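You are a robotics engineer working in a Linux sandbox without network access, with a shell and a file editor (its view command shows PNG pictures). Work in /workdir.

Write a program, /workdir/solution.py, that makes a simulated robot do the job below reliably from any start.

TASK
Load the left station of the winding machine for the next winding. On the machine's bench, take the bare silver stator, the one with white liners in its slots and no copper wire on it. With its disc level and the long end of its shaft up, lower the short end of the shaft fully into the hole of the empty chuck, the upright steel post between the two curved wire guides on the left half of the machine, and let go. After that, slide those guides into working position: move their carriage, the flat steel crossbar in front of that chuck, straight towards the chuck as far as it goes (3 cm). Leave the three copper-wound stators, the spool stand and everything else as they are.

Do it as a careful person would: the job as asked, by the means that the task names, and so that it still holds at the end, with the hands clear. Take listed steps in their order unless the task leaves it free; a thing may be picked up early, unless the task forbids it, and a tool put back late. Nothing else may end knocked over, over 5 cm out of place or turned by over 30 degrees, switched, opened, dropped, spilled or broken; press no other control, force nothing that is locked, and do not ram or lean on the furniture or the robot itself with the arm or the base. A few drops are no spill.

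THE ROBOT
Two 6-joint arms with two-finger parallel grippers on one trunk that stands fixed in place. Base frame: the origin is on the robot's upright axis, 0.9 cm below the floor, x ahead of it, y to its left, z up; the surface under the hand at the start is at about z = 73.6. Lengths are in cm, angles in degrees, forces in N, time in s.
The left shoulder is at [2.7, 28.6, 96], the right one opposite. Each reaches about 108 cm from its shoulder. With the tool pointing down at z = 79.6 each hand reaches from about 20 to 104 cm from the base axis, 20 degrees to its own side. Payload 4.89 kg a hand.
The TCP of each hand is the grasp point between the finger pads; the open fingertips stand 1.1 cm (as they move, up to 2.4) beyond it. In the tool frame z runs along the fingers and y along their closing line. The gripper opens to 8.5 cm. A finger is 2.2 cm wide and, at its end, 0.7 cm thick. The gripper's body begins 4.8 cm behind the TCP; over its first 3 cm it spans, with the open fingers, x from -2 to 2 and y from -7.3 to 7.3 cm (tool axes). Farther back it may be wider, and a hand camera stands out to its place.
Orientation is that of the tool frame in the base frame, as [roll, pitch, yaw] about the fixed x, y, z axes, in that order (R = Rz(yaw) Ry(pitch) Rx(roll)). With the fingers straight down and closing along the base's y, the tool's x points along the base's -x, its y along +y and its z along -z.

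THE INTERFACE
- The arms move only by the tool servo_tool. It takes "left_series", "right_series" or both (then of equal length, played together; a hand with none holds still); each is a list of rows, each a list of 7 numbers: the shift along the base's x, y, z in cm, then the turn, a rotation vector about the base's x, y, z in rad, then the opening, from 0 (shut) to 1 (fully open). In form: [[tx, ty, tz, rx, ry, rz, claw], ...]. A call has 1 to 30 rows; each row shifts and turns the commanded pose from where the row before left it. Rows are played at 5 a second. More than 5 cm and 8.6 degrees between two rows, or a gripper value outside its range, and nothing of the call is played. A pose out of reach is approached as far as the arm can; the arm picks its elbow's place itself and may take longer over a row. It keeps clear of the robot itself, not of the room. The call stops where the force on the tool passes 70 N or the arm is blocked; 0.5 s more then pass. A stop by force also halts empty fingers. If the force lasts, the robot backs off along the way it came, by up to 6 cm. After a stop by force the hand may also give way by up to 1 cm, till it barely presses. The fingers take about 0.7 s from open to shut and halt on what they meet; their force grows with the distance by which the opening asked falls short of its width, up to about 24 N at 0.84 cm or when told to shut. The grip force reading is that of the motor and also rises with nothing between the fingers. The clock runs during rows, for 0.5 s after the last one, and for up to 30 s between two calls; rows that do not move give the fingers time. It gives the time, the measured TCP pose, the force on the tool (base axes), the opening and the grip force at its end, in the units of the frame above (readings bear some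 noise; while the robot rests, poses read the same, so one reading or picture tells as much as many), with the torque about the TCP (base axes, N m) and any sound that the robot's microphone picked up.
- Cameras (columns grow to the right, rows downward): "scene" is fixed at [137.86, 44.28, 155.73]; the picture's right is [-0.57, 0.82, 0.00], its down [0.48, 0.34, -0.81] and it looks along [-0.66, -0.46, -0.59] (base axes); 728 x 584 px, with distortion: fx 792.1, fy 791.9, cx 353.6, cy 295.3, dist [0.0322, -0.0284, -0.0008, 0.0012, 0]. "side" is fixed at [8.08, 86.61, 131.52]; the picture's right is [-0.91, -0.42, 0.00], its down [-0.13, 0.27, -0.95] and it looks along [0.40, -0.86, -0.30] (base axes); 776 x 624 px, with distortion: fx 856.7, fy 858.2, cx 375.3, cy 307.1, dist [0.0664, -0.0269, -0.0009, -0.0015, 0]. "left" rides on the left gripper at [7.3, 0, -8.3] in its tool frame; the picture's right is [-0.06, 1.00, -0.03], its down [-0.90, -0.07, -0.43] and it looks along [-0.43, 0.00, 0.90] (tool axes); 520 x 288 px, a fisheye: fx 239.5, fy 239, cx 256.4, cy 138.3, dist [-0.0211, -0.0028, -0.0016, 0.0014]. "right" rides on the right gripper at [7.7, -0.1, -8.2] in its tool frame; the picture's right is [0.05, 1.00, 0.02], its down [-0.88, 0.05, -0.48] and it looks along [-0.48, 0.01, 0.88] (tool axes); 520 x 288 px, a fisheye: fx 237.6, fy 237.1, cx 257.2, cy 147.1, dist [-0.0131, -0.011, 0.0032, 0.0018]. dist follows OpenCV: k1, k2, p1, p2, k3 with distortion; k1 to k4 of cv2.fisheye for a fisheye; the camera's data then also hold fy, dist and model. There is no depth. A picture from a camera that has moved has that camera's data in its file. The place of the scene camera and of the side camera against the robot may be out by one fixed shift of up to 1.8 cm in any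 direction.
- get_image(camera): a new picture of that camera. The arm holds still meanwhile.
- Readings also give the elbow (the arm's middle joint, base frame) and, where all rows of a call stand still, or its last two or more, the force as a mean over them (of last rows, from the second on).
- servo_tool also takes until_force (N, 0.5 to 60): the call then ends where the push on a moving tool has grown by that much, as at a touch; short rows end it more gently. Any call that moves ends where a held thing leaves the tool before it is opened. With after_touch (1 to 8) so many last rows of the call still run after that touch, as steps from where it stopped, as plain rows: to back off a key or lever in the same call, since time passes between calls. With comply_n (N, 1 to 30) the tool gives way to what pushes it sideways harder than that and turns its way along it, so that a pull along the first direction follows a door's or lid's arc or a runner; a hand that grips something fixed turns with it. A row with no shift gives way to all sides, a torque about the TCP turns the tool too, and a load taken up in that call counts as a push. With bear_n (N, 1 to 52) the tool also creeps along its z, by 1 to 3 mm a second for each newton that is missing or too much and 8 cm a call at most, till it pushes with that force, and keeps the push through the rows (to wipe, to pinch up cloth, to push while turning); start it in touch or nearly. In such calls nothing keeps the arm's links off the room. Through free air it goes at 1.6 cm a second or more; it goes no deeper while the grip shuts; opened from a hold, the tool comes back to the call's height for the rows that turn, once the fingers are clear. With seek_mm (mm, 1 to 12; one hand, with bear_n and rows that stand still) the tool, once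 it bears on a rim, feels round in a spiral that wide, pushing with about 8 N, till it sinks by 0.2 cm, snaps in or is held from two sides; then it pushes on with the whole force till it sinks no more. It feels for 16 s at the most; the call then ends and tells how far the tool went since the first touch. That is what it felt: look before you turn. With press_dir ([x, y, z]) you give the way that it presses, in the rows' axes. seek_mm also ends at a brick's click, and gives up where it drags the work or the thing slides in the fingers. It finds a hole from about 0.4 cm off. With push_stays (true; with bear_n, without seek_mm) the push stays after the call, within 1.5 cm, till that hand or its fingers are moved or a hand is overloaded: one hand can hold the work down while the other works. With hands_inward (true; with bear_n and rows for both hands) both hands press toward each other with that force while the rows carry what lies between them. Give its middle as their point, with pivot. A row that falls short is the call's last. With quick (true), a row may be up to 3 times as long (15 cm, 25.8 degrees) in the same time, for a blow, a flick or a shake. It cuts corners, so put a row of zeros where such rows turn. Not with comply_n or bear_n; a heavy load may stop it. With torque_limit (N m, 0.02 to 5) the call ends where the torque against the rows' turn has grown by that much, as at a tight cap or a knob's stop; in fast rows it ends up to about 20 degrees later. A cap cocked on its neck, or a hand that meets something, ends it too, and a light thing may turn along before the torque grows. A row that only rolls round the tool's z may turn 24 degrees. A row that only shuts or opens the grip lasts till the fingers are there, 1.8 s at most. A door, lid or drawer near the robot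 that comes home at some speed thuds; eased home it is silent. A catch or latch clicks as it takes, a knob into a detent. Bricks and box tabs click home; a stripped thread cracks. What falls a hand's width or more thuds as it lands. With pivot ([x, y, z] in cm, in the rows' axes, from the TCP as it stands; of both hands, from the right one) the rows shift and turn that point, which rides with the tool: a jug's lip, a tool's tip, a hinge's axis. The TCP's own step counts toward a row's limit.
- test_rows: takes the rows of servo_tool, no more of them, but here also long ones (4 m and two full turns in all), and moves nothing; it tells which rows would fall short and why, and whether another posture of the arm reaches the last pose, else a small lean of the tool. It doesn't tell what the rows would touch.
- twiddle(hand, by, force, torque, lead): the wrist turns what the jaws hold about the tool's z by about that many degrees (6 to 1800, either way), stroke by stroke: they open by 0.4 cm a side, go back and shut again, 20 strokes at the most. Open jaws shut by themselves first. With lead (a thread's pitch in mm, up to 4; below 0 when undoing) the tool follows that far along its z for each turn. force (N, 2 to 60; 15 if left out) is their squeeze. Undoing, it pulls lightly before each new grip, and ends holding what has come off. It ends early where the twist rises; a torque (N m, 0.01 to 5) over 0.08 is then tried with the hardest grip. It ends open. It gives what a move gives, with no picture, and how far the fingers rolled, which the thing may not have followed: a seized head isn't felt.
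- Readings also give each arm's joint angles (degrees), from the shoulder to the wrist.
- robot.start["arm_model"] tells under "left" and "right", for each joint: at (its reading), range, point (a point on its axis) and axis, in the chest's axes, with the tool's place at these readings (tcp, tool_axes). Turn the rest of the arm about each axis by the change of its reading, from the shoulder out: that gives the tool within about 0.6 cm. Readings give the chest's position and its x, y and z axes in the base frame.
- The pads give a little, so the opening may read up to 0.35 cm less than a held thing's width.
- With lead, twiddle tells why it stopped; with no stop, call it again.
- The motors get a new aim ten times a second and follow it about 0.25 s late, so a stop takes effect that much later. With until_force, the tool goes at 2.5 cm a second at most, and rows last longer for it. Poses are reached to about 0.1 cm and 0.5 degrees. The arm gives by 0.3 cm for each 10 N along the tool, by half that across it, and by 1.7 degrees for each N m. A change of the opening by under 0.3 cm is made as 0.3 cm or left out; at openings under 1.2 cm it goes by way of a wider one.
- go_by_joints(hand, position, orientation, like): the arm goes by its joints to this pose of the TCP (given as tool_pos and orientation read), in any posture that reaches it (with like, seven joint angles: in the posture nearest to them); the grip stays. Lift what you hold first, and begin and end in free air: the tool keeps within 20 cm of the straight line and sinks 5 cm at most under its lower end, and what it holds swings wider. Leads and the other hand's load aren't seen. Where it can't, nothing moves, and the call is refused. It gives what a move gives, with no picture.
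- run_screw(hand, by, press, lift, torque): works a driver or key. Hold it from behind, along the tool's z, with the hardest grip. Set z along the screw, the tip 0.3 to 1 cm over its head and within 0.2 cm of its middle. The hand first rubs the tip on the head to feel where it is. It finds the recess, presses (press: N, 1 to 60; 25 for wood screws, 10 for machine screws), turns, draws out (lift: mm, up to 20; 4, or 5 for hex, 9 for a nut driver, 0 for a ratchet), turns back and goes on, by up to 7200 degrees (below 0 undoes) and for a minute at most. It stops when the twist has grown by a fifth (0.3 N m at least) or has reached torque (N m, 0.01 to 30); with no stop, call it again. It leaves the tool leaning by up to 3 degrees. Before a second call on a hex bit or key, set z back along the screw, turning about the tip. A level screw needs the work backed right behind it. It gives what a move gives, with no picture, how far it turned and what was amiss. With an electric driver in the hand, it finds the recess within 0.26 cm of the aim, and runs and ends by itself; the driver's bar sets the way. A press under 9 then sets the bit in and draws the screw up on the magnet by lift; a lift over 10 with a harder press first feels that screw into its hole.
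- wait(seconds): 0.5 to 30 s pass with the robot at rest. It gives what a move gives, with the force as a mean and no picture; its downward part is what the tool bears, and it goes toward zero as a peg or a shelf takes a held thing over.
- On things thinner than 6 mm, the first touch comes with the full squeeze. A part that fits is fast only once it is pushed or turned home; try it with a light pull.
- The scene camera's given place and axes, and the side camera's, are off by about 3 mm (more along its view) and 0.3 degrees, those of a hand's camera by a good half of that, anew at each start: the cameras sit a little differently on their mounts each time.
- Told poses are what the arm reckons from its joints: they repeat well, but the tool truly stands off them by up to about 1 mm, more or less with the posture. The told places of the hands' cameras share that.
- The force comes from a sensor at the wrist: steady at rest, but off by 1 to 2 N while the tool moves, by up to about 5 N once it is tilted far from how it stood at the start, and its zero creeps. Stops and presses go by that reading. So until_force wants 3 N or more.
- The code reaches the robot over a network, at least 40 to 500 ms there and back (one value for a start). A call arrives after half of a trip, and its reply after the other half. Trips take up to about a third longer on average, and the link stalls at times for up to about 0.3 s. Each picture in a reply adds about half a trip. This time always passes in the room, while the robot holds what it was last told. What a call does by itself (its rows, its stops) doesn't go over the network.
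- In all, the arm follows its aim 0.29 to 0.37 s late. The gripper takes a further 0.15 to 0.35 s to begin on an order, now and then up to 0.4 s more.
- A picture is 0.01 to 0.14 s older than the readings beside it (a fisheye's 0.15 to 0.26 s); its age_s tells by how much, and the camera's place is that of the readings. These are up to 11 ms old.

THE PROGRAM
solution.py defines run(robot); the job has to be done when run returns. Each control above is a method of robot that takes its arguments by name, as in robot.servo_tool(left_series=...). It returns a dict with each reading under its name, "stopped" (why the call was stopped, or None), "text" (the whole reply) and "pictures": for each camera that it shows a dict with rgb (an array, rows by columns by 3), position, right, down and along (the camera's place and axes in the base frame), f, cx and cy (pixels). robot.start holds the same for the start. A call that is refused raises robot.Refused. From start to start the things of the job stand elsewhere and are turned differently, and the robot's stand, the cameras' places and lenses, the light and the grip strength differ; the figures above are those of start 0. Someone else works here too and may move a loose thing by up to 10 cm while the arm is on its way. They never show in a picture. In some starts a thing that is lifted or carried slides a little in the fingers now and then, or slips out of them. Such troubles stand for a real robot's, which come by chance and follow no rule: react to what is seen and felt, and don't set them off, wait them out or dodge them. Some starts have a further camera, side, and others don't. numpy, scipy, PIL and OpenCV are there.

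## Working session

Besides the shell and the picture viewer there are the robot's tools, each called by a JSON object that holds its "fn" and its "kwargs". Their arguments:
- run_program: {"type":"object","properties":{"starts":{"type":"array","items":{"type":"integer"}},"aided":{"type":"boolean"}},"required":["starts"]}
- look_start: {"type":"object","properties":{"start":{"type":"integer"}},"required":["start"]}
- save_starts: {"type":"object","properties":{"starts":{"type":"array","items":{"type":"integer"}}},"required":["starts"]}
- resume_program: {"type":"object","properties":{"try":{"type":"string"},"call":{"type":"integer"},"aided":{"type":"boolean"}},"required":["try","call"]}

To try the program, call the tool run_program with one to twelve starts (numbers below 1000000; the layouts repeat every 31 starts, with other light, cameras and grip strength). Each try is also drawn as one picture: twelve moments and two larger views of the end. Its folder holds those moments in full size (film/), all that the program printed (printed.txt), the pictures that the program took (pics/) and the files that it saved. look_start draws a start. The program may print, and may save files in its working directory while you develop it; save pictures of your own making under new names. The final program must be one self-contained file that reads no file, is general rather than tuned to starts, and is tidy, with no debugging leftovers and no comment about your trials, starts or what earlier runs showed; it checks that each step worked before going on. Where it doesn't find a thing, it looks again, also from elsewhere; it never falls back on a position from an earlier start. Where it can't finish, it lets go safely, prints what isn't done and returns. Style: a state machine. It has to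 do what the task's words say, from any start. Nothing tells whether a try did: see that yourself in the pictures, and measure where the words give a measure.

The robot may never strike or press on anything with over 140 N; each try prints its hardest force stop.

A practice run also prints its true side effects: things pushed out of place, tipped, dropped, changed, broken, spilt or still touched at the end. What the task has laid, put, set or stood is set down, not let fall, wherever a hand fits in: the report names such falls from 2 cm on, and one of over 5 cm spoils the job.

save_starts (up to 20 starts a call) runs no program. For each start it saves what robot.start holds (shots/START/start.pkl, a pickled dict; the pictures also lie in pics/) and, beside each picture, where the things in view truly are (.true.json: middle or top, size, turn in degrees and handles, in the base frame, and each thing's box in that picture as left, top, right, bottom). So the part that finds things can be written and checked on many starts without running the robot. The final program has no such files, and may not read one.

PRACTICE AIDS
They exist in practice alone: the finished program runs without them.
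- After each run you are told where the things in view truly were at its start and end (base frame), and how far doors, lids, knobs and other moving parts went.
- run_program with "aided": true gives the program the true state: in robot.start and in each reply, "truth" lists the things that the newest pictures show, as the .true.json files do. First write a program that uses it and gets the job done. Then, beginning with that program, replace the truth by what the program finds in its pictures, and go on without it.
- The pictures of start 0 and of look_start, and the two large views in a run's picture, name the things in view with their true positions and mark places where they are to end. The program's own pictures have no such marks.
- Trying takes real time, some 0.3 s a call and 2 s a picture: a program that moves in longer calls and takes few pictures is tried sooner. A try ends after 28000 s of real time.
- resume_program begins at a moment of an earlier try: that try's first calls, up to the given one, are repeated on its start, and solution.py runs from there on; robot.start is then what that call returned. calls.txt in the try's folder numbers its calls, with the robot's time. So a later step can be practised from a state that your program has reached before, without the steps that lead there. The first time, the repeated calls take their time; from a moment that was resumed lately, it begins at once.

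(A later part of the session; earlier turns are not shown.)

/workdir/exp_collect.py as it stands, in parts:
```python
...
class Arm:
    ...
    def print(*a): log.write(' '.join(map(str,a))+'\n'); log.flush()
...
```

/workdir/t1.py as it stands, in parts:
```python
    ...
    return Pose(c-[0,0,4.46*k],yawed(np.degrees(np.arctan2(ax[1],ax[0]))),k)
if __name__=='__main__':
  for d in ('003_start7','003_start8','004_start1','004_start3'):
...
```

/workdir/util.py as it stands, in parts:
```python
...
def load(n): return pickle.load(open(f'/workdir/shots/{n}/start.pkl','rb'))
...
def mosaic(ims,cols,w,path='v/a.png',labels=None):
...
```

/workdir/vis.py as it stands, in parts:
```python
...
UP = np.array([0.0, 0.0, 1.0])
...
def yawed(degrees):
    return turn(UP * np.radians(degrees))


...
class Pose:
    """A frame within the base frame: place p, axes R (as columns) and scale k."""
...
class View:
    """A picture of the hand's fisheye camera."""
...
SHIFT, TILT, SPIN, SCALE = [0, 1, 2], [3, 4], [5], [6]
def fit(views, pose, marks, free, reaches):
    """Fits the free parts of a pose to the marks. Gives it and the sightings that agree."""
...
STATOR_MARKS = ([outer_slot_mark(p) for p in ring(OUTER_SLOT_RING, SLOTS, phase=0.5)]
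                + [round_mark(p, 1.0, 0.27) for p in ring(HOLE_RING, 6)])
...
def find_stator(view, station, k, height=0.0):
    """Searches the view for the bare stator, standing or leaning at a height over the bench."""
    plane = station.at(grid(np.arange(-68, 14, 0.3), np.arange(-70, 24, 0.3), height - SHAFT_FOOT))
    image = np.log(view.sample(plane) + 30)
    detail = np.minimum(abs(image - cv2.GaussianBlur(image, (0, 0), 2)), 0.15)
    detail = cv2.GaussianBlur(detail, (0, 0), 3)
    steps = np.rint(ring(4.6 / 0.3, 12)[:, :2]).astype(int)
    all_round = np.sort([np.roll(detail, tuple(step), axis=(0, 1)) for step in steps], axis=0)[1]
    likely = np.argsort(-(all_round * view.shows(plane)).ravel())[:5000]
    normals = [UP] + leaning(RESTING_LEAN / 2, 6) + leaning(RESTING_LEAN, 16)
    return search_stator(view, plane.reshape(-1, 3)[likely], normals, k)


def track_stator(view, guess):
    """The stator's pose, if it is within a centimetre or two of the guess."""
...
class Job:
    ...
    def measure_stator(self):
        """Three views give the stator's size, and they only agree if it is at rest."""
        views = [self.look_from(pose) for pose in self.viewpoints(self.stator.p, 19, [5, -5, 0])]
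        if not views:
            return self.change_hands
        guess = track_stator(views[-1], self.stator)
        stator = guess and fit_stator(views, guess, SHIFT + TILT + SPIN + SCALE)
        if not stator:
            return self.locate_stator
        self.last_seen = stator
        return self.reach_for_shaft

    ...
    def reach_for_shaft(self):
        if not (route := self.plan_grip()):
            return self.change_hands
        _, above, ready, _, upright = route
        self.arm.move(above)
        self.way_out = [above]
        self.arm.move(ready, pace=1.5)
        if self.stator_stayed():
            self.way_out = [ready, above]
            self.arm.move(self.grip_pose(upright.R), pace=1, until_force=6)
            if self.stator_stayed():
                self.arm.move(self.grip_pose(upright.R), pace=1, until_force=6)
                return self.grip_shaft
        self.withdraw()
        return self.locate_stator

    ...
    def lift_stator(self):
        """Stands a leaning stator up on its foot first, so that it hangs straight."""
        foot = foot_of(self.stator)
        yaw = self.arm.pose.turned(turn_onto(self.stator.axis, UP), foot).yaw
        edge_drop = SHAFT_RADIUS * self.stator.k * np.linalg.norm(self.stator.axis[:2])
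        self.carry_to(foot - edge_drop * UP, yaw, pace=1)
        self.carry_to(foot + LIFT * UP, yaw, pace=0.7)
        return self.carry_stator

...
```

{"fn": "run_program", "kwargs": {"starts": [3,9,13,15,17,19]}}

```text
start 3: the program ran to its end; ended at 206 s after 92 calls; force stops 0; side effects: none; picture: runs/008_start3/film.png
truly, at the start (base frame, cm): bare lined stator middle [53.3, -8.0, 87.9], turned 161.0 degrees; left chuck bore top [95.9, -13.3, 86.1], turned -95.0 degrees; left wire guide carriage middle [92.0, -13.0, 87.5], slid to 0.0 (shut 0.0, open 3.2); wound stator middle [72.1, -17.0, 96.2], turned 126.0 degrees; small green screwdriver middle [60.7, -39.1, 87.6], turned -78.0 degrees; grey spool stand middle [72.0, -19.9, 86.4], turned -95.0 degrees; long hex key middle [62.2, -47.3, 81.3], turned -145.0 degrees; orange wedge dish middle [70.4, -36.9, 81.7], turned -95.0 degrees; right start button middle [60.4, -49.7, 82.2], slid to -0.0 (shut 0.0, open 0.4); slot liner middle [89.2, -33.8, 103.0], turned -81.0 degrees; rusty wound stator middle [69.8, -49.5, 87.5], turned -164.0 degrees; slot liner middle [89.0, -38.6, 103.0], turned -99.0 degrees; right emergency stop head middle [62.9, -52.9, 83.6], turned to -0.0 degrees (shut 0.0, open 45.0); right emergency stop middle [62.9, -52.9, 83.2], slid to -0.0 (shut 0.0, open 0.5); slot liner middle [88.8, -44.7, 103.0], turned -96.0 degrees; left pause button middle [65.9, 7.3, 82.2], slid to -0.0 (shut 0.0, open 0.4)
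truly, at the end (base frame, cm): bare lined stator middle [95.9, -13.3, 92.9], turned 173.0 degrees; left chuck bore top [95.9, -13.3, 86.1], turned -95.0 degrees; left wire guide carriage middle [95.2, -13.3, 87.5], slid to 3.21 (shut 0.0, open 3.2); wound stator middle [72.1, -17.0, 96.2], turned 126.0 degrees; left emergency stop head middle [68.5, 4.1, 83.6], turned to -0.0 degrees (shut 0.0, open 45.0); left emergency stop middle [68.5, 4.1, 83.2], slid to -0.0 (shut 0.0, open 0.5); cutting pliers middle [72.8, -0.9, 81.7], turned 40.0 degrees; cutting pliers handle middle [71.3, 0.9, 81.6], turned to -0.0 degrees (shut 0.0, open -28.0); left start button middle [65.4, 1.1, 82.2], slid to -0.0 (shut 0.0, open 0.4); left pause button middle [65.9, 7.3, 82.2], slid to -0.0 (shut 0.0, open 0.4); grey spool stand middle [72.0, -19.9, 86.4], turned -95.0 degrees; left chuck screw middle [93.5, -13.1, 87.3], turned to 0.0 degrees (shut 0.0, open 360.0); left chuck middle [95.9, -13.3, 86.5], turned to 0.0 degrees (shut 0.0, open 360.0); slot liner middle [89.2, -33.8, 103.0], turned -81.0 degrees; slot liner middle [91.8, -33.5, 103.0], turned -75.0 degrees; slot liner middle [94.4, -33.8, 103.0], turned -92.0 degrees
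truly, parts that move: left wire guide carriage slides from 0 (shut) to 32 (open) mm: 0 at the start, 0 to 32.1 on the way, 32.1 at the end; right start button slides from 0 (shut) to 4 (open) mm: -0 at the start, -0 to -0 on the way, -0 at the end; right emergency stop head turns from 0 (shut) to 45 (open) degrees: -0 at the start, -0 to -0 on the way, -0 at the end; right emergency stop slides from 0 (shut) to 5 (open) mm: -0 at the start, -0 to -0 on the way, -0 at the end; left pause button slides from 0 (shut) to 4 (open) mm: -0 at the start, -0 to -0 on the way, -0 at the end; left emergency stop head turns from 0 (shut) to 45 (open) degrees: -0 at the start, -0 to -0 on the way, -0 at the end; left emergency stop slides from 0 (shut) to 5 (open) mm: -0 at the start, -0 to -0 on the way, -0 at the end; left start button slides from 0 (shut) to 4 (open) mm: -0 at the start, -0 to -0 on the way, -0 at the end
Done.

start 9: the program ran to its end; ended at 332 s after 156 calls; force stops 0; side effects: none; picture: runs/008_start9/film.png
truly, at the start (base frame, cm): bare lined stator middle [34.2, 2.4, 86.8], turned -49.0 degrees; left chuck bore top [90.9, -9.4, 85.0], turned -97.0 degrees; left wire guide carriage middle [87.0, -8.9, 86.4], slid to 0.0 (shut 0.0, open 3.2); wound stator middle [67.3, -12.2, 94.9], turned 124.0 degrees; small green screwdriver middle [52.0, -26.6, 80.8], turned 72.0 degrees; grey spool stand middle [67.1, -15.1, 85.3], turned -97.0 degrees; orange wedge dish middle [60.7, -30.6, 80.7], turned -75.0 degrees; slot liner middle [83.6, -29.3, 101.4], turned -83.0 degrees; slot liner middle [83.2, -34.1, 101.4], turned -101.0 degrees; left pause button middle [62.0, 11.9, 81.1], slid to -0.0 (shut 0.0, open 0.4);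 long hex key middle [60.4, -40.5, 80.3], turned 179.0 degrees; slot liner middle [82.8, -40.1, 101.4], turned -98.0 degrees; slot liner middle [86.2, -29.0, 101.4], turned -77.0 degrees; left emergency stop head middle [64.4, 8.7, 82.6], turned to -0.0 degrees (shut 0.0, open 45.0); right start button middle [54.8, -44.1, 81.1], slid to -0.0 (shut 0.0, open 0.4); left emergency stop middle [64.4, 8.7, 82.1], slid to -0.0 (shut 0.0, open 0.5)
truly, at the end (base frame, cm): bare lined stator middle [90.9, -9.4, 91.8], turned 39.0 degrees; left chuck bore top [90.9, -9.4, 85.0], turned -97.0 degrees; left wire guide carriage middle [90.2, -9.3, 86.4], slid to 3.17 (shut 0.0, open 3.2); wound stator middle [67.3, -12.2, 94.9], turned 124.0 degrees; left emergency stop head middle [64.4, 8.7, 82.6], turned to -0.0 degrees (shut 0.0, open 45.0); left emergency stop middle [64.4, 8.7, 82.1], slid to -0.0 (shut 0.0, open 0.5); cutting pliers middle [68.2, 3.3, 80.6], turned 43.0 degrees; cutting pliers handle middle [66.6, 5.0, 80.6], turned to -0.0 degrees (shut 0.0, open -28.0); left start button middle [61.3, 5.8, 81.1], slid to -0.0 (shut 0.0, open 0.4); left pause button middle [62.0, 11.9, 81.1], slid to -0.0 (shut 0.0, open 0.4); grey spool stand middle [67.1, -15.1, 85.3], turned -97.0 degrees; left chuck screw middle [88.6, -9.1, 86.2], turned to 0.0 degrees (shut 0.0, open 360.0); left chuck middle [90.9, -9.3, 85.4], turned to 0.0 degrees (shut 0.0, open 360.0); slot liner middle [83.6, -29.3, 101.4], turned -83.0 degrees; slot liner middle [86.2, -29.0, 101.4], turned -77.0 degrees; slot liner middle [88.8, -29.4, 101.4], turned -94.0 degrees
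truly, parts that move: left wire guide carriage slides from 0 (shut) to 32 (open) mm: 0 at the start, 0 to 31.7 on the way, 31.7 at the end; left pause button slides from 0 (shut) to 4 (open) mm: -0 at the start, -0 to -0 on the way, -0 at the end; left emergency stop head turns from 0 (shut) to 45 (open) degrees: -0 at the start, -0 to -0 on the way, -0 at the end; right start button slides from 0 (shut) to 4 (open) mm: -0 at the start, -0 to -0 on the way, -0 at the end; left emergency stop slides from 0 (shut) to 5 (open) mm: -0 at the start, -0 to -0 on the way, -0 at the end; left start button slides from 0 (shut) to 4 (open) mm: -0 at the start, -0 to -0 on the way, -0 at the end; cutting pliers handle turns from 0 (shut) to -28 (open) degrees: -0 at the start, -0 to -0 on the way, -0 at the end; left chuck screw turns from 0 (shut) to 360 (open) degrees: 0 at the start, 0 to 0 on the way, 0 at the end
Done.

start 13: the program ran to its end; ended at 206 s after 97 calls; force stops 0; side effects: none; picture: runs/008_start13/film.png
truly, at the start (base frame, cm): bare lined stator middle [37.5, -15.6, 77.4], turned -149.0 degrees; left chuck bore top [89.1, -8.4, 75.8], turned -94.0 degrees; left wire guide carriage middle [85.6, -8.2, 77.1], slid to 0.0 (shut 0.0, open 2.8); wound stator middle [68.5, -12.0, 84.6], turned 128.0 degrees; slot liner middle [83.1, -35.8, 90.5], turned -95.0 degrees; slot liner middle [83.1, -30.1, 90.5], turned -98.0 degrees; slot liner middle [83.2, -25.7, 90.5], turned -80.0 degrees; slot liner middle [83.0, -40.5, 90.5], turned -106.0 degrees; slot liner middle [85.6, -30.2, 90.5], turned -100.0 degrees; rusty wound stator middle [67.1, -40.2, 77.1], turned -163.0 degrees; slot liner middle [85.5, -36.0, 90.5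], turned -75.0 degrees; small green screwdriver middle [55.4, -30.0, 72.2], turned 45.0 degrees; right emergency stop head middle [61.2, -43.2, 73.7], turned to -0.0 degrees (shut 0.0, open 45.0); slot liner middle [85.6, -25.3, 90.5], turned -74.0 degrees; slot liner middle [85.4, -40.8, 90.5], turned -79.0 degrees; right start button middle [59.0, -40.5, 72.4], slid to -0.0 (shut 0.0, open 0.4)
truly, at the end (base frame, cm): bare lined stator middle [89.1, -8.4, 81.8], turned -107.0 degrees; left chuck bore top [89.1, -8.4, 75.8], turned -94.0 degrees; left wire guide carriage middle [88.4, -8.3, 77.1], slid to 2.78 (shut 0.0, open 2.8); wound stator middle [68.5, -12.0, 84.6], turned 128.0 degrees; left emergency stop head middle [65.0, 6.2, 73.7], turned to -0.0 degrees (shut 0.0, open 45.0); left emergency stop middle [65.0, 6.2, 73.3], slid to -0.0 (shut 0.0, open 0.5); cutting pliers handle middle [68.6, -0.1, 72.0], turned to -0.0 degrees (shut 0.0, open -28.0); cutting pliers middle [68.5, -2.0, 72.0], turned -3.0 degrees; left start button middle [62.4, 3.6, 72.4], slid to -0.0 (shut 0.0, open 0.4); left pause button middle [62.7, 9.0, 72.4], slid to -0.0 (shut 0.0, open 0.4); grey spool stand middle [68.5, -14.5, 76.1], turned -94.0 degrees; left chuck screw middle [87.0, -8.2, 76.9], turned to 0.0 degrees (shut 0.0, open 360.0); left chuck middle [89.0, -8.4, 76.2], turned to -0.1 degrees (shut 0.0, open 360.0); slot liner middle [83.2, -25.7, 90.5], turned -80.0 degrees; slot liner middle [85.6, -25.3, 90.5], turned -74.0 degrees; slot liner middle [88.0, -25.5, 90.5], turned -91.0 degrees
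truly, parts that move: left wire guide carriage slides from 0 (shut) to 28 (open) mm: 0 at the start, 0 to 27.8 on the way, 27.8 at the end; right emergency stop head turns from 0 (shut) to 45 (open) degrees: -0 at the start, -0 to -0 on the way, -0 at the end; right start button slides from 0 (shut) to 4 (open) mm: -0 at the start, -0 to -0 on the way, -0 at the end; left pause button slides from 0 (shut) to 4 (open) mm: -0 at the start, -0 to -0 on the way, -0 at the end; left emergency stop head turns from 0 (shut) to 45 (open) degrees: -0 at the start, -0 to -0 on the way, -0 at the end; left emergency stop slides from 0 (shut) to 5 (open) mm: -0 at the start, -0 to -0 on the way, -0 at the end; left start button slides from 0 (shut) to 4 (open) mm: -0 at the start, -0 to -0 on the way, -0 at the end; cutting pliers handle turns from 0 (shut) to -28 (open) degrees: -0 at the start, -0 to -0 on the way, -0 at the end
Done.

start 15: the program ran to its end; ended at 192 s after 96 calls; force stops 0; side effects: none; picture: runs/008_start15/film.png
truly, at the start (base frame, cm): bare lined stator middle [35.7, -24.0, 77.6], turned 79.0 degrees; left chuck bore top [86.5, 1.4, 76.0], turned -92.0 degrees; left wire guide carriage middle [82.9, 1.5, 77.3], slid to 0.0 (shut 0.0, open 2.8); slot liner middle [81.6, -31.7, 90.6], turned -104.0 degrees; slot liner middle [81.5, -26.8, 90.6], turned -92.0 degrees; rusty wound stator middle [65.3, -32.0, 77.3], turned -160.0 degrees; right emergency stop head middle [59.4, -35.3, 73.9], turned to -0.0 degrees (shut 0.0, open 45.0); right emergency stop middle [59.4, -35.3, 73.4], slid to -0.0 (shut 0.0, open 0.5); slot liner middle [84.1, -31.9, 90.6], turned -77.0 degrees; slot liner clump middle [84.1,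 -29.9, 88.9], turned -88.0 degrees; slot liner middle [84.0, -27.0, 90.6], turned -72.0 degrees; right start button middle [57.0, -32.6, 72.5], slid to -0.0 (shut 0.0, open 0.4); right pause button middle [56.5, -38.1, 72.5], slid to -0.0 (shut 0.0, open 0.4); slot liner middle [81.3, -21.0, 90.6], turned -96.0 degrees; slot liner clump middle [84.0, -29.6, 85.7], turned -88.0 degrees; slot liner middle [86.5, -31.8, 90.6], turned -103.0 degrees
truly, at the end (base frame, cm): bare lined stator middle [86.5, 1.4, 82.1], turned 124.0 degrees; left chuck bore top [86.5, 1.4, 76.0], turned -92.0 degrees; left wire guide carriage middle [85.8, 1.4, 77.3], slid to 2.85 (shut 0.0, open 2.8); wound stator middle [65.6, -3.1, 85.0], turned 130.0 degrees; left emergency stop head middle [61.3, 15.4, 73.9], turned to -0.0 degrees (shut 0.0, open 45.0); left emergency stop middle [61.3, 15.4, 73.4], slid to -0.0 (shut 0.0, open 0.5); cutting pliers middle [66.5, 10.6, 72.1], turned 34.0 degrees; cutting pliers handle middle [65.4, 12.4, 72.1], turned to -0.0 degrees (shut 0.0, open -28.0); left start button middle [58.7, 12.6, 72.5], slid to -0.0 (shut 0.0, open 0.4); left pause button middle [58.9, 18.1, 72.5], slid to -0.0 (shut 0.0, open 0.4); grey spool stand middle [65.7, -5.7, 76.3], turned -92.0 degrees; left chuck screw middle [84.3, 1.5, 77.1], turned to -0.0 degrees (shut 0.0, open 360.0); left chuck middle [86.4, 1.4, 76.4], turned to 0.0 degrees (shut 0.0, open 360.0); slot liner middle [81.2, -16.5, 90.6], turned -78.0 degrees; slot liner middle [83.6, -16.0, 90.6], turned -71.0 degrees; slot liner middle [86.1, -16.2, 90.6], turned -89.0 degrees
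truly, parts that move: left wire guide carriage slides from 0 (shut) to 28 (open) mm: 0 at the start, 0 to 28.5 on the way, 28.5 at the end; right emergency stop head turns from 0 (shut) to 45 (open) degrees: -0 at the start, -0 to -0 on the way, -0 at the end; right emergency stop slides from 0 (shut) to 5 (open) mm: -0 at the start, -0 to -0 on the way, -0 at the end; right start button slides from 0 (shut) to 4 (open) mm: -0 at the start, -0 to -0 on the way, -0 at the end; right pause button slides from 0 (shut) to 4 (open) mm: -0 at the start, -0 to -0 on the way, -0 at the end; left emergency stop head turns from 0 (shut) to 45 (open) degrees: -0 at the start, -0 to -0 on the way, -0 at the end; left pause button slides from 0 (shut) to 4 (open) mm: -0 at the start, -0 to -0 on the way, -0 at the end; left emergency stop slides from 0 (shut) to 5 (open) mm: -0 at the start, -0 to -0 on the way, -0 at the end
Done.

start 17: the program ran to its end; ended at 241 s after 106 calls; force stops 0; side effects: none; picture: runs/008_start17/film.png
truly, at the start (base frame, cm): bare lined stator middle [42.0, -28.7, 77.7], turned -80.0 degrees; left chuck bore top [91.8, 10.8, 76.1], turned -85.0 degrees; left wire guide carriage middle [88.2, 10.4, 77.4], slid to 0.0 (shut 0.0, open 2.9); slot liner middle [90.9, -22.6, 91.0], turned -97.0 degrees; right emergency stop head middle [69.0, -29.1, 73.9], turned to -0.0 degrees (shut 0.0, open 45.0); rusty wound stator middle [74.5, -25.1, 77.4], turned -154.0 degrees; right emergency stop middle [69.0, -29.1, 73.5], slid to -0.0 (shut 0.0, open 0.5); slot liner middle [90.3, -17.9, 91.0], turned -86.0 degrees; right start button middle [66.4, -26.6, 72.6], slid to -0.0 (shut 0.0, open 0.4); right pause button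 middle [66.4, -32.2, 72.6], slid to -0.0 (shut 0.0, open 0.4); slot liner middle [93.4, -22.6, 91.0], turned -70.0 degrees; small green screwdriver middle [64.1, -16.2, 77.6], turned -31.0 degrees; slot liner middle [92.7, -17.8, 91.0], turned -66.0 degrees; slot liner middle [89.5, -12.4, 91.0], turned -89.0 degrees; slot liner clump middle [93.2, -20.7, 89.2], turned -82.0 degrees; long hex key middle [70.7, -22.4, 71.8], turned -169.0 degrees
truly, at the end (base frame, cm): bare lined stator middle [91.7, 10.7, 82.2], turned -41.0 degrees; left chuck bore top [91.8, 10.8, 76.1], turned -85.0 degrees; left wire guide carriage middle [91.1, 10.7, 77.4], slid to 2.86 (shut 0.0, open 2.9); wound stator middle [71.5, 3.8, 85.0], turned 137.0 degrees; left emergency stop head middle [65.0, 21.8, 73.9], turned to -0.0 degrees (shut 0.0, open 45.0); left emergency stop middle [65.0, 21.8, 73.5], slid to -0.0 (shut 0.0, open 0.5); cutting pliers middle [68.3, 15.2, 72.1], turned 36.0 degrees; cutting pliers handle middle [67.2, 16.8, 72.1], turned to -0.0 degrees (shut 0.0, open -28.0); left start button middle [62.8, 18.7, 72.6], slid to -0.0 (shut 0.0, open 0.4); left pause button middle [62.2, 24.2, 72.6], slid to -0.0 (shut 0.0, open 0.4); grey spool stand middle [71.8, 1.3, 76.3], turned -85.0 degrees; left chuck screw middle [89.6, 10.6, 77.1], turned to 0.0 degrees (shut 0.0, open 360.0); left chuck middle [91.7, 10.8, 76.4], turned to -0.0 degrees (shut 0.0, open 360.0); slot liner middle [88.8, -8.0, 91.0], turned -71.0 degrees; slot liner middle [91.1, -7.3, 91.0], turned -65.0 degrees; slot liner middle [93.5, -7.1, 91.0], turned -82.0 degrees
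truly, parts that move: left wire guide carriage slides from 0 (shut) to 29 (open) mm: 0 at the start, 0 to 28.6 on the way, 28.6 at the end; right emergency stop head turns from 0 (shut) to 45 (open) degrees: -0 at the start, -0 to -0 on the way, -0 at the end; right emergency stop slides from 0 (shut) to 5 (open) mm: -0 at the start, -0 to -0 on the way, -0 at the end; right start button slides from 0 (shut) to 4 (open) mm: -0 at the start, -0 to -0 on the way, -0 at the end; right pause button slides from 0 (shut) to 4 (open) mm: -0 at the start, -0 to -0 on the way, -0 at the end; left emergency stop head turns from 0 (shut) to 45 (open) degrees: -0 at the start, -0 to -0 on the way, -0 at the end; left emergency stop slides from 0 (shut) to 5 (open) mm: -0 at the start, -0 to -0 on the way, -0 at the end; left pause button slides from 0 (shut) to 4 (open) mm: -0 at the start, -0 to -0 on the way, -0 at the end
Done.

start 19: the program ran to its end; ended at 218 s after 113 calls; force stops 0; side effects: none; picture: runs/008_start19/film.png
truly, at the start (base frame, cm): bare lined stator middle [47.1, -32.1, 78.8], turned 170.0 degrees; left chuck bore top [91.1, 11.9, 77.2], turned -85.0 degrees; left wire guide carriage middle [87.5, 11.5, 78.5], slid to 0.0 (shut 0.0, open 2.9); left emergency stop head middle [64.2, 22.8, 75.0], turned to -0.0 degrees (shut 0.0, open 45.0); left emergency stop middle [64.2, 22.8, 74.6], slid to -0.0 (shut 0.0, open 0.5); left pause button middle [61.4, 25.3, 73.7], slid to -0.0 (shut 0.0, open 0.4); left start button middle [62.0, 19.7, 73.7], slid to -0.0 (shut 0.0, open 0.4); cutting pliers handle middle [67.2, 16.8, 73.2], turned to -0.0 degrees (shut 0.0, open -28.0); wound stator middle [70.7, 4.9, 86.2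], turned 137.0 degrees; cutting pliers middle [67.8, 14.8, 73.2], turned 15.0 degrees; grey spool stand middle [71.1, 2.3, 77.5], turned -85.0 degrees; small green screwdriver middle [64.8, -14.9, 78.6], turned 34.0 degrees; right emergency stop head middle [68.3, -28.2, 75.0], turned to -0.0 degrees (shut 0.0, open 45.0); right start button middle [65.6, -25.7, 73.7], slid to -0.0 (shut 0.0, open 0.4); right emergency stop middle [68.3, -28.2, 74.6], slid to -0.0 (shut 0.0, open 0.5); slot liner middle [89.6, -17.0, 92.4], turned -86.0 degrees
truly, at the end (base frame, cm): bare lined stator middle [91.1, 11.9, 83.3], turned -159.0 degrees; left chuck bore top [91.1, 11.9, 77.2], turned -85.0 degrees; left wire guide carriage middle [90.4, 11.8, 78.5], slid to 2.87 (shut 0.0, open 2.9); wound stator middle [70.7, 4.9, 86.2], turned 137.0 degrees; left emergency stop head middle [64.2, 22.8, 75.0], turned to -0.0 degrees (shut 0.0, open 45.0); left emergency stop middle [64.2, 22.8, 74.6], slid to -0.0 (shut 0.0, open 0.5); cutting pliers handle middle [67.2, 16.8, 73.2], turned to -0.0 degrees (shut 0.0, open -28.0); cutting pliers middle [67.8, 14.8, 73.2], turned 15.0 degrees; left start button middle [62.0, 19.7, 73.7], slid to -0.0 (shut 0.0, open 0.4); grey spool stand middle [71.1, 2.3, 77.5], turned -85.0 degrees; left pause button middle [61.4, 25.3, 73.7], slid to -0.0 (shut 0.0, open 0.4); left chuck screw middle [88.9, 11.7, 78.3], turned to 0.0 degrees (shut 0.0, open 360.0); slot liner middle [88.1, -7.0, 92.4], turned -71.0 degrees; left chuck middle [91.0, 11.9, 77.6], turned to -0.0 degrees (shut 0.0, open 360.0); slot liner middle [90.5, -6.2, 92.4], turned -65.0 degrees; slot liner middle [92.9, -6.0, 92.4], turned -82.0 degrees
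truly, parts that move: left wire guide carriage slides from 0 (shut) to 29 (open) mm: 0 at the start, 0 to 28.7 on the way, 28.7 at the end; left emergency stop head turns from 0 (shut) to 45 (open) degrees: -0 at the start, -0 to -0 on the way, -0 at the end; left emergency stop slides from 0 (shut) to 5 (open) mm: -0 at the start, -0 to -0 on the way, -0 at the end; left pause button slides from 0 (shut) to 4 (open) mm: -0 at the start, -0 to -0 on the way, -0 at the end; left start button slides from 0 (shut) to 4 (open) mm: -0 at the start, -0 to -0 on the way, -0 at the end; cutting pliers handle turns from 0 (shut) to -28 (open) degrees: -0 at the start, -0 to -0 on the way, -0 at the end; right emergency stop head turns from 0 (shut) to 45 (open) degrees: -0 at the start, -0 to -0 on the way, -0 at the end; right start button slides from 0 (shut) to 4 (open) mm: -0 at the start, -0 to -0 on the way, -0 at the end
Done.
```

```bash
cd /workdir && sed -i 's/push\[7:8\]/push[11:12]/' summ.py && python summ.py 008
```

```text
start3 ^ LOAD $ | tilt 55 lean 0.1 seat [-0.03 -0.08 -2.97] seeks 1 slide 0.11 push [12.1] 29.8 travel 0.04 2.97
start9 ^ rea loc mea rea loc mea rea loc mea rea loc mea LOAD $ | tilt 35 lean 0.5 26.8 26.6 26.5 26.7 seat [ 0.03 -0.04 -2.97] seeks 0 slide 0.07 push [20.3] 33.2 travel 0.04 2.95
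start13 ^ LOAD $ | tilt 35 lean 0.2 seat [ 0.01  0.05 -2.47] seeks 1 slide 0.13 push [7.2] 18.6 travel 0.02 2.99
start15 ^ LOAD $ | tilt 35 lean 0.4 seat [ 0.02 -0.02 -2.59] seeks 0 slide 0.09 push [7.3] 22.1 travel 0.05 2.97
start17 ^ rea loc mea LOAD $ | tilt 35 lean 0.2 0.2 seat [-0.04 -0.04 -2.59] seeks 0 slide 0.98 push [14.8] 30.7 travel 0.04 2.96
start19 ^ rea loc mea LOAD $ | tilt 35 lean 0.1 26.6 seat [-0.01  0.03 -2.54] seeks 1 slide 0.27 push [17.0] 30.8 travel 0.07 2.96
```

```bash
cd /workdir && grep -E "^= (locate_stator|measure|stator_st)" runs/008_start9/log.txt | cut -c1-112; grep -E "^= (check_hold|stator_st|measure)" runs/008_start17/log.txt | cut -c1-112 | head -14; python - <<'E'
from util import *
import re
L=open('runs/008_start9/log.txt').read().splitlines()
fs=sorted(glob.glob('runs/008_start9/pics/*left.png'))
idx=[int(L[i-1].split()[-1]) for i,l in enumerate(L) if l.startswith('= stator_st')]
print(idx,len(fs))
mosaic([cv2.imread(fs[i])[...,::-1] for i in idx[:6]],3,400,labels=idx)
E
```

```text
= locate_stator foot [-51.92   4.68  -0.19] lean 0.5 k 1.112 inhand [ 2.82 12.84 23.41] 10.8 yaw -17 tobore [-56
= measure_stator foot [-51.95   4.62  -0.11] lean 0.5 k 1.110 inhand [-3.59 -0.03 13.07] 10.4 yaw -17 tobore [-5
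= stator_stayed foot [-51.95   4.62  -0.11] lean 0.5 k 1.110 inhand [-0.1  -0.04  8.6 ] 35.0 yaw -95 tobore [-56
= locate_stator foot [-46.64  -1.23   0.16] lean 26.6 k 1.112 inhand [-9.23 -2.55 22.46] 35.4 yaw -17 tobore [-5
= measure_stator foot [-46.72  -1.17   0.27] lean 26.8 k 1.109 inhand [-1.49  1.45 14.12] 35.7 yaw -17 tobore [-
= stator_stayed foot [-46.72  -1.13   0.19] lean 26.4 k 1.109 inhand [-0.02  0.09  8.63] 34.8 yaw -112 tobore [-
= stator_stayed foot [-46.72  -1.13   0.19] lean 26.4 k 1.109 inhand [ 0.03 -0.02  0.02] 35.3 yaw -112 tobore [-
= locate_stator foot [-46.89  -0.93   0.09] lean 26.5 k 1.112 inhand [-3.7   1.52 23.26] 35.3 yaw -17 tobore [-5
= measure_stator foot [-47.03  -0.88   0.31] lean 26.6 k 1.106 inhand [-1.4   1.47 13.99] 35.1 yaw -17 tobore [-
= stator_stayed foot [-47.03  -0.82   0.22] lean 26.5 k 1.106 inhand [0.   0.07 8.57] 34.8 yaw -112 tobore [-52.
= stator_stayed foot [-47.03  -0.82   0.22] lean 26.5 k 1.106 inhand [ 0.02 -0.02  0.03] 34.9 yaw -112 tobore [-
= locate_stator foot [-47.2   -0.66   0.17] lean 26.9 k 1.112 inhand [-3.5   1.68 23.27] 35.3 yaw -17 tobore [-5
= measure_stator foot [-47.33  -0.59   0.32] lean 26.5 k 1.106 inhand [-1.54  1.47 13.97] 35.4 yaw -17 tobore [-
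= stator_stayed foot [-47.32  -0.5    0.22] lean 26.4 k 1.106 inhand [0.02 0.08 8.61] 35.0 yaw -112 tobore [-52.
= stator_stayed foot [-47.32  -0.5    0.22] lean 26.4 k 1.106 inhand [ 0.   -0.02  0.04] 35.0 yaw -112 tobore [-
= locate_stator foot [-47.47  -0.38   0.16] lean 26.8 k 1.112 inhand [-3.47  1.22 23.34] 36.3 yaw -27 tobore [-5
= measure_stator foot [-47.56  -0.34   0.16] lean 26.7 k 1.112 inhand [-1.55  1.45 14.17] 35.5 yaw -17 tobore [-
= stator_stayed foot [-47.59  -0.35   0.18] lean 26.4 k 1.112 inhand [-0.08  0.1   8.54] 34.8 yaw -123 tobore [-
= stator_stayed foot [-47.62  -0.26   0.15] lean 26.4 k 1.112 inhand [ 0.03 -0.08 -0.01] 34.8 yaw -123 tobore [-
= measure_stator foot [-53.02 -34.63   0.13] lean 0.2 k 0.997 inhand [-3.66  0.06 13.51] 10.2 yaw -5 tobore [-49
= stator_stayed foot [-53.02 -34.63   0.13] lean 0.2 k 0.997 inhand [-0.09  0.04  8.54] 35.0 yaw -63 tobore [-49
= measure_stator foot [-46.3  -40.2    0.02] lean 0.2 k 1.000 inhand [-5.11  0.06 13.62] 4.8 yaw -5 tobore [-42.
= stator_stayed foot [-46.2  -40.23  -0.04] lean 0.1 k 1.000 inhand [-0.09  0.17  8.75] 35.0 yaw -60 tobore [-42
= stator_stayed foot [-46.17 -40.2   -0.03] lean 0.1 k 1.000 inhand [-0.02  0.04  0.  ] 35.0 yaw -60 tobore [-42
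= check_hold foot [-46.13 -40.18  -0.03] lean 0.3 k 1.000 inhand [-0.02  0.17  0.02] 35.0 yaw -60 tobore [-42.46
= check_hold foot [-46.13 -40.2   -0.04] lean 0.3 k 1.000 inhand [-0.04  0.15  0.03] 35.1 yaw -60 tobore [-42.46
= check_hold foot [-45.91 -40.1    2.4 ] lean 0.5 k 1.000 inhand [-0.03  0.18  0.01] 35.0 yaw -60 tobore [-42.25
= check_hold foot [-45.91 -40.04   2.47] lean 0.3 k 1.000 inhand [-0.02  0.14  0.03] 34.9 yaw -25 tobore [-42.25
= check_hold foot [-43.04  -4.08   2.55] lean 0.3 k 1.000 inhand [-0.03  0.15  0.02] 34.9 yaw -25 tobore [-42.65
= check_hold foot [-32.98   9.02   5.43] lean 0.2 k 1.000 inhand [-0.03  0.18  0.04] 35.0 yaw -24 tobore [-33.79
= check_hold foot [-22.18   9.09   5.57] lean 1.1 k 1.000 inhand [0.52 0.17 0.8 ] 36.4 yaw -25 tobore [-23.01   
= check_hold foot [-15.     9.04  11.49] lean 0.3 k 1.000 inhand [0.5  0.16 0.8 ] 36.4 yaw -25 tobore [-15.82   
= check_hold foot [-4.97  1.98 11.44] lean 0.1 k 1.000 inhand [0.52 0.16 0.81] 36.4 yaw -25 tobore [-5.17  1.41 
[10, 15, 16, 21, 22, 27, 28, 33, 34] 48
```

View /workdir/v/a.png

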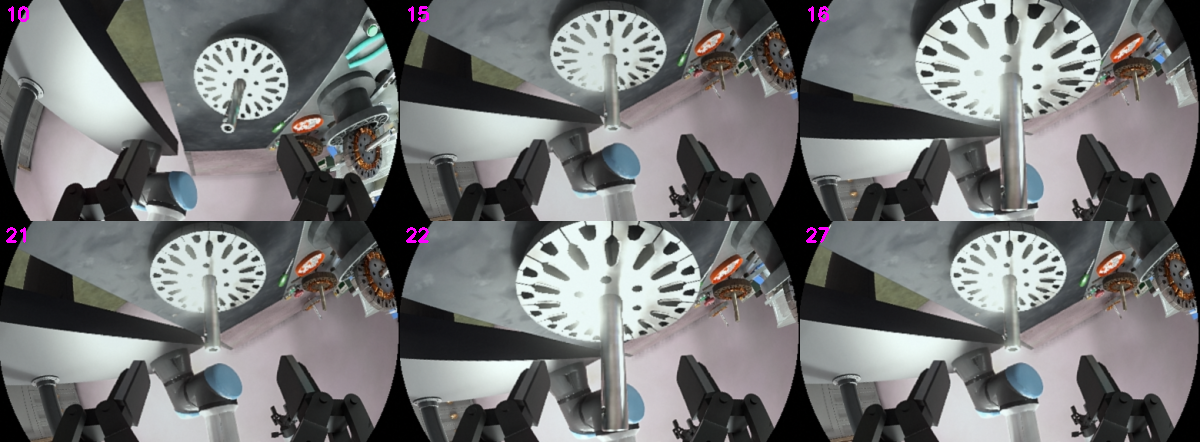

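```bash
cd /workdir && cat > t6.py <<'E'
from util import *
import vis,re,sys
from vis import *
from multiprocessing import Pool
def view(f):
    p=json.load(open(f.replace('.png','.json'))); p['rgb']=cv2.imread(f)[...,::-1].copy(); return View(p)
def run_views(d):
    L=open(d+'/log.txt').read().splitlines(); fs=sorted(glob.glob(d+'/pics/*left.png'))
    l=[x for x in L if x.startswith('= station')][0]; v=[float(x) for x in re.findall(r'-?\d+\.?\d*',l)[:5]]; st=Pose(v[:3],yawed(v[3]),v[4])
    out=[]; state=None
    for l in L:
        if l.startswith('STATE'): state=l.split()[1]
        if '-> [' in l: tcp=np.array(eval(re.search(r'-> (\[.*?\])',l)[1]))
        if ' pic ' in l: i=int(l.split()[-1]); out.append((i,state,fs[i],tcp))
    return st,out
def counts(v,g):
    _,seen=fit([v],g,STATOR_MARKS,SHIFT+TILT+SPIN,(.25,)); o=sum(np.linalg.norm(s.mark.point)>4 for s in seen); return '%d+%d'%(o,len(seen)-o)
def lenient(views,guess,free=SHIFT+TILT+SPIN):
    pose,seen=fit(views,guess,STATOR_MARKS,free,(0.6,0.4,0.25,0.25)); return pose if len(seen)>=9 else None
def one(d):
    st,V=run_views(d); out=[]; g=None; vis.fit_stator=lenient
    for i,state,f,tcp in V:
        v=view(f)
        if state in('locate_stator','measure_stator'): g=find_stator(v,st,st.k); r=g
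        elif state in('reach_for_shaft','grip_shaft'): r=g and track_stator(v,g)
        elif state in('carry_stator',): r=track_stator(v,Pose(tcp-UP*5.35*st.k,np.eye(3),st.k))
        else: continue
        out.append(state[0]+(counts(v,r) if r else '-'))
    return d[9:]+' '+' '.join(out)
if __name__=='__main__':
    for r in Pool(4).map(one,sorted(glob.glob('runs/008_*')+glob.glob('runs/007_start[1268]*'))): print(r)
E
nproc; time OMP_NUM_THREADS=1 python t6.py
```

```text
2
start1 l16+5 m16+6 m16+5 m16+5 r15+5 r14+5 g15+5 c15+5 c14+0 c14+0 c14+5 c15+5
start16 l15+5 m16+6 m16+6 m16+5 r- l16+5 m16+5 m16+5 m15+5 r15+6 r15+6 g15+5 c15+0 c15+0 c15+0 c15+0 c15+0
start2 l16+5 m16+5 m16+5 m16+5 r15+5 r15+5 g15+5 c15+0 c15+0 c15+0 c15+5 c15+5 c15+5 c15+5
start6 l15+5 m15+5 m15+5 m15+5 r14+6 r7+3 g7+3 c15+5 c15+5 c15+5 c15+5 c15+5 c15+5 c15+5
start8 l15+6 m16+6 m16+5 m16+5 r15+5 r15+5 g15+5 c15+0 c15+0 c15+0 c15+0 c15+0
start13 l16+6 m16+5 m16+5 m16+5 r15+5 r15+5 g15+5 c15+0 c15+0 c15+0 c15+0 c15+0 c15+0 c15+0
start15 l16+6 m16+6 m15+6 m15+6 r16+6 r16+5 g16+5 c15+0 c16+5 c15+5 c14+5 c14+5 c14+0 c15+5
start17 l16+5 m16+5 m16+5 m16+5 r- l16+5 m15+6 m15+5 m14+5 r15+6 r- g- c15+0 c15+0 c14+0 c15+5 c15+5 c15+0 c15+5
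start19 l16+5 m16+5 m15+5 m16+6 r- l16+5 m16+5 m16+5 m16+6 r16+5 r14+5 g14+5 c15+0 c15+0 c15+0 c14+0 c14+0 c15+0 c16+0
start3 l15+5 m16+6 m16+5 m16+5 r10+6 r13+5 g13+5 c11+5 c12+5 c12+5 c13+5 c13+5
start9 l16+5 m16+5 m16+5 m16+6 r- l16+5 m16+5 m15+5 m16+6 r14+4 r14+2 l16+6 m16+5 m15+5 m16+6 r16+4 r14+2 l16+6 m16+6 m15+5 m16+6 r15+4 r14+2 l16+5 m16+5 m15+5 m16+6 r15+5 r15+4 g15+4 c15+0 c15+0 c15+0 c15+0 c15+0
real	1m2.350s
user	1m36.798s
sys	0m12.196s
```

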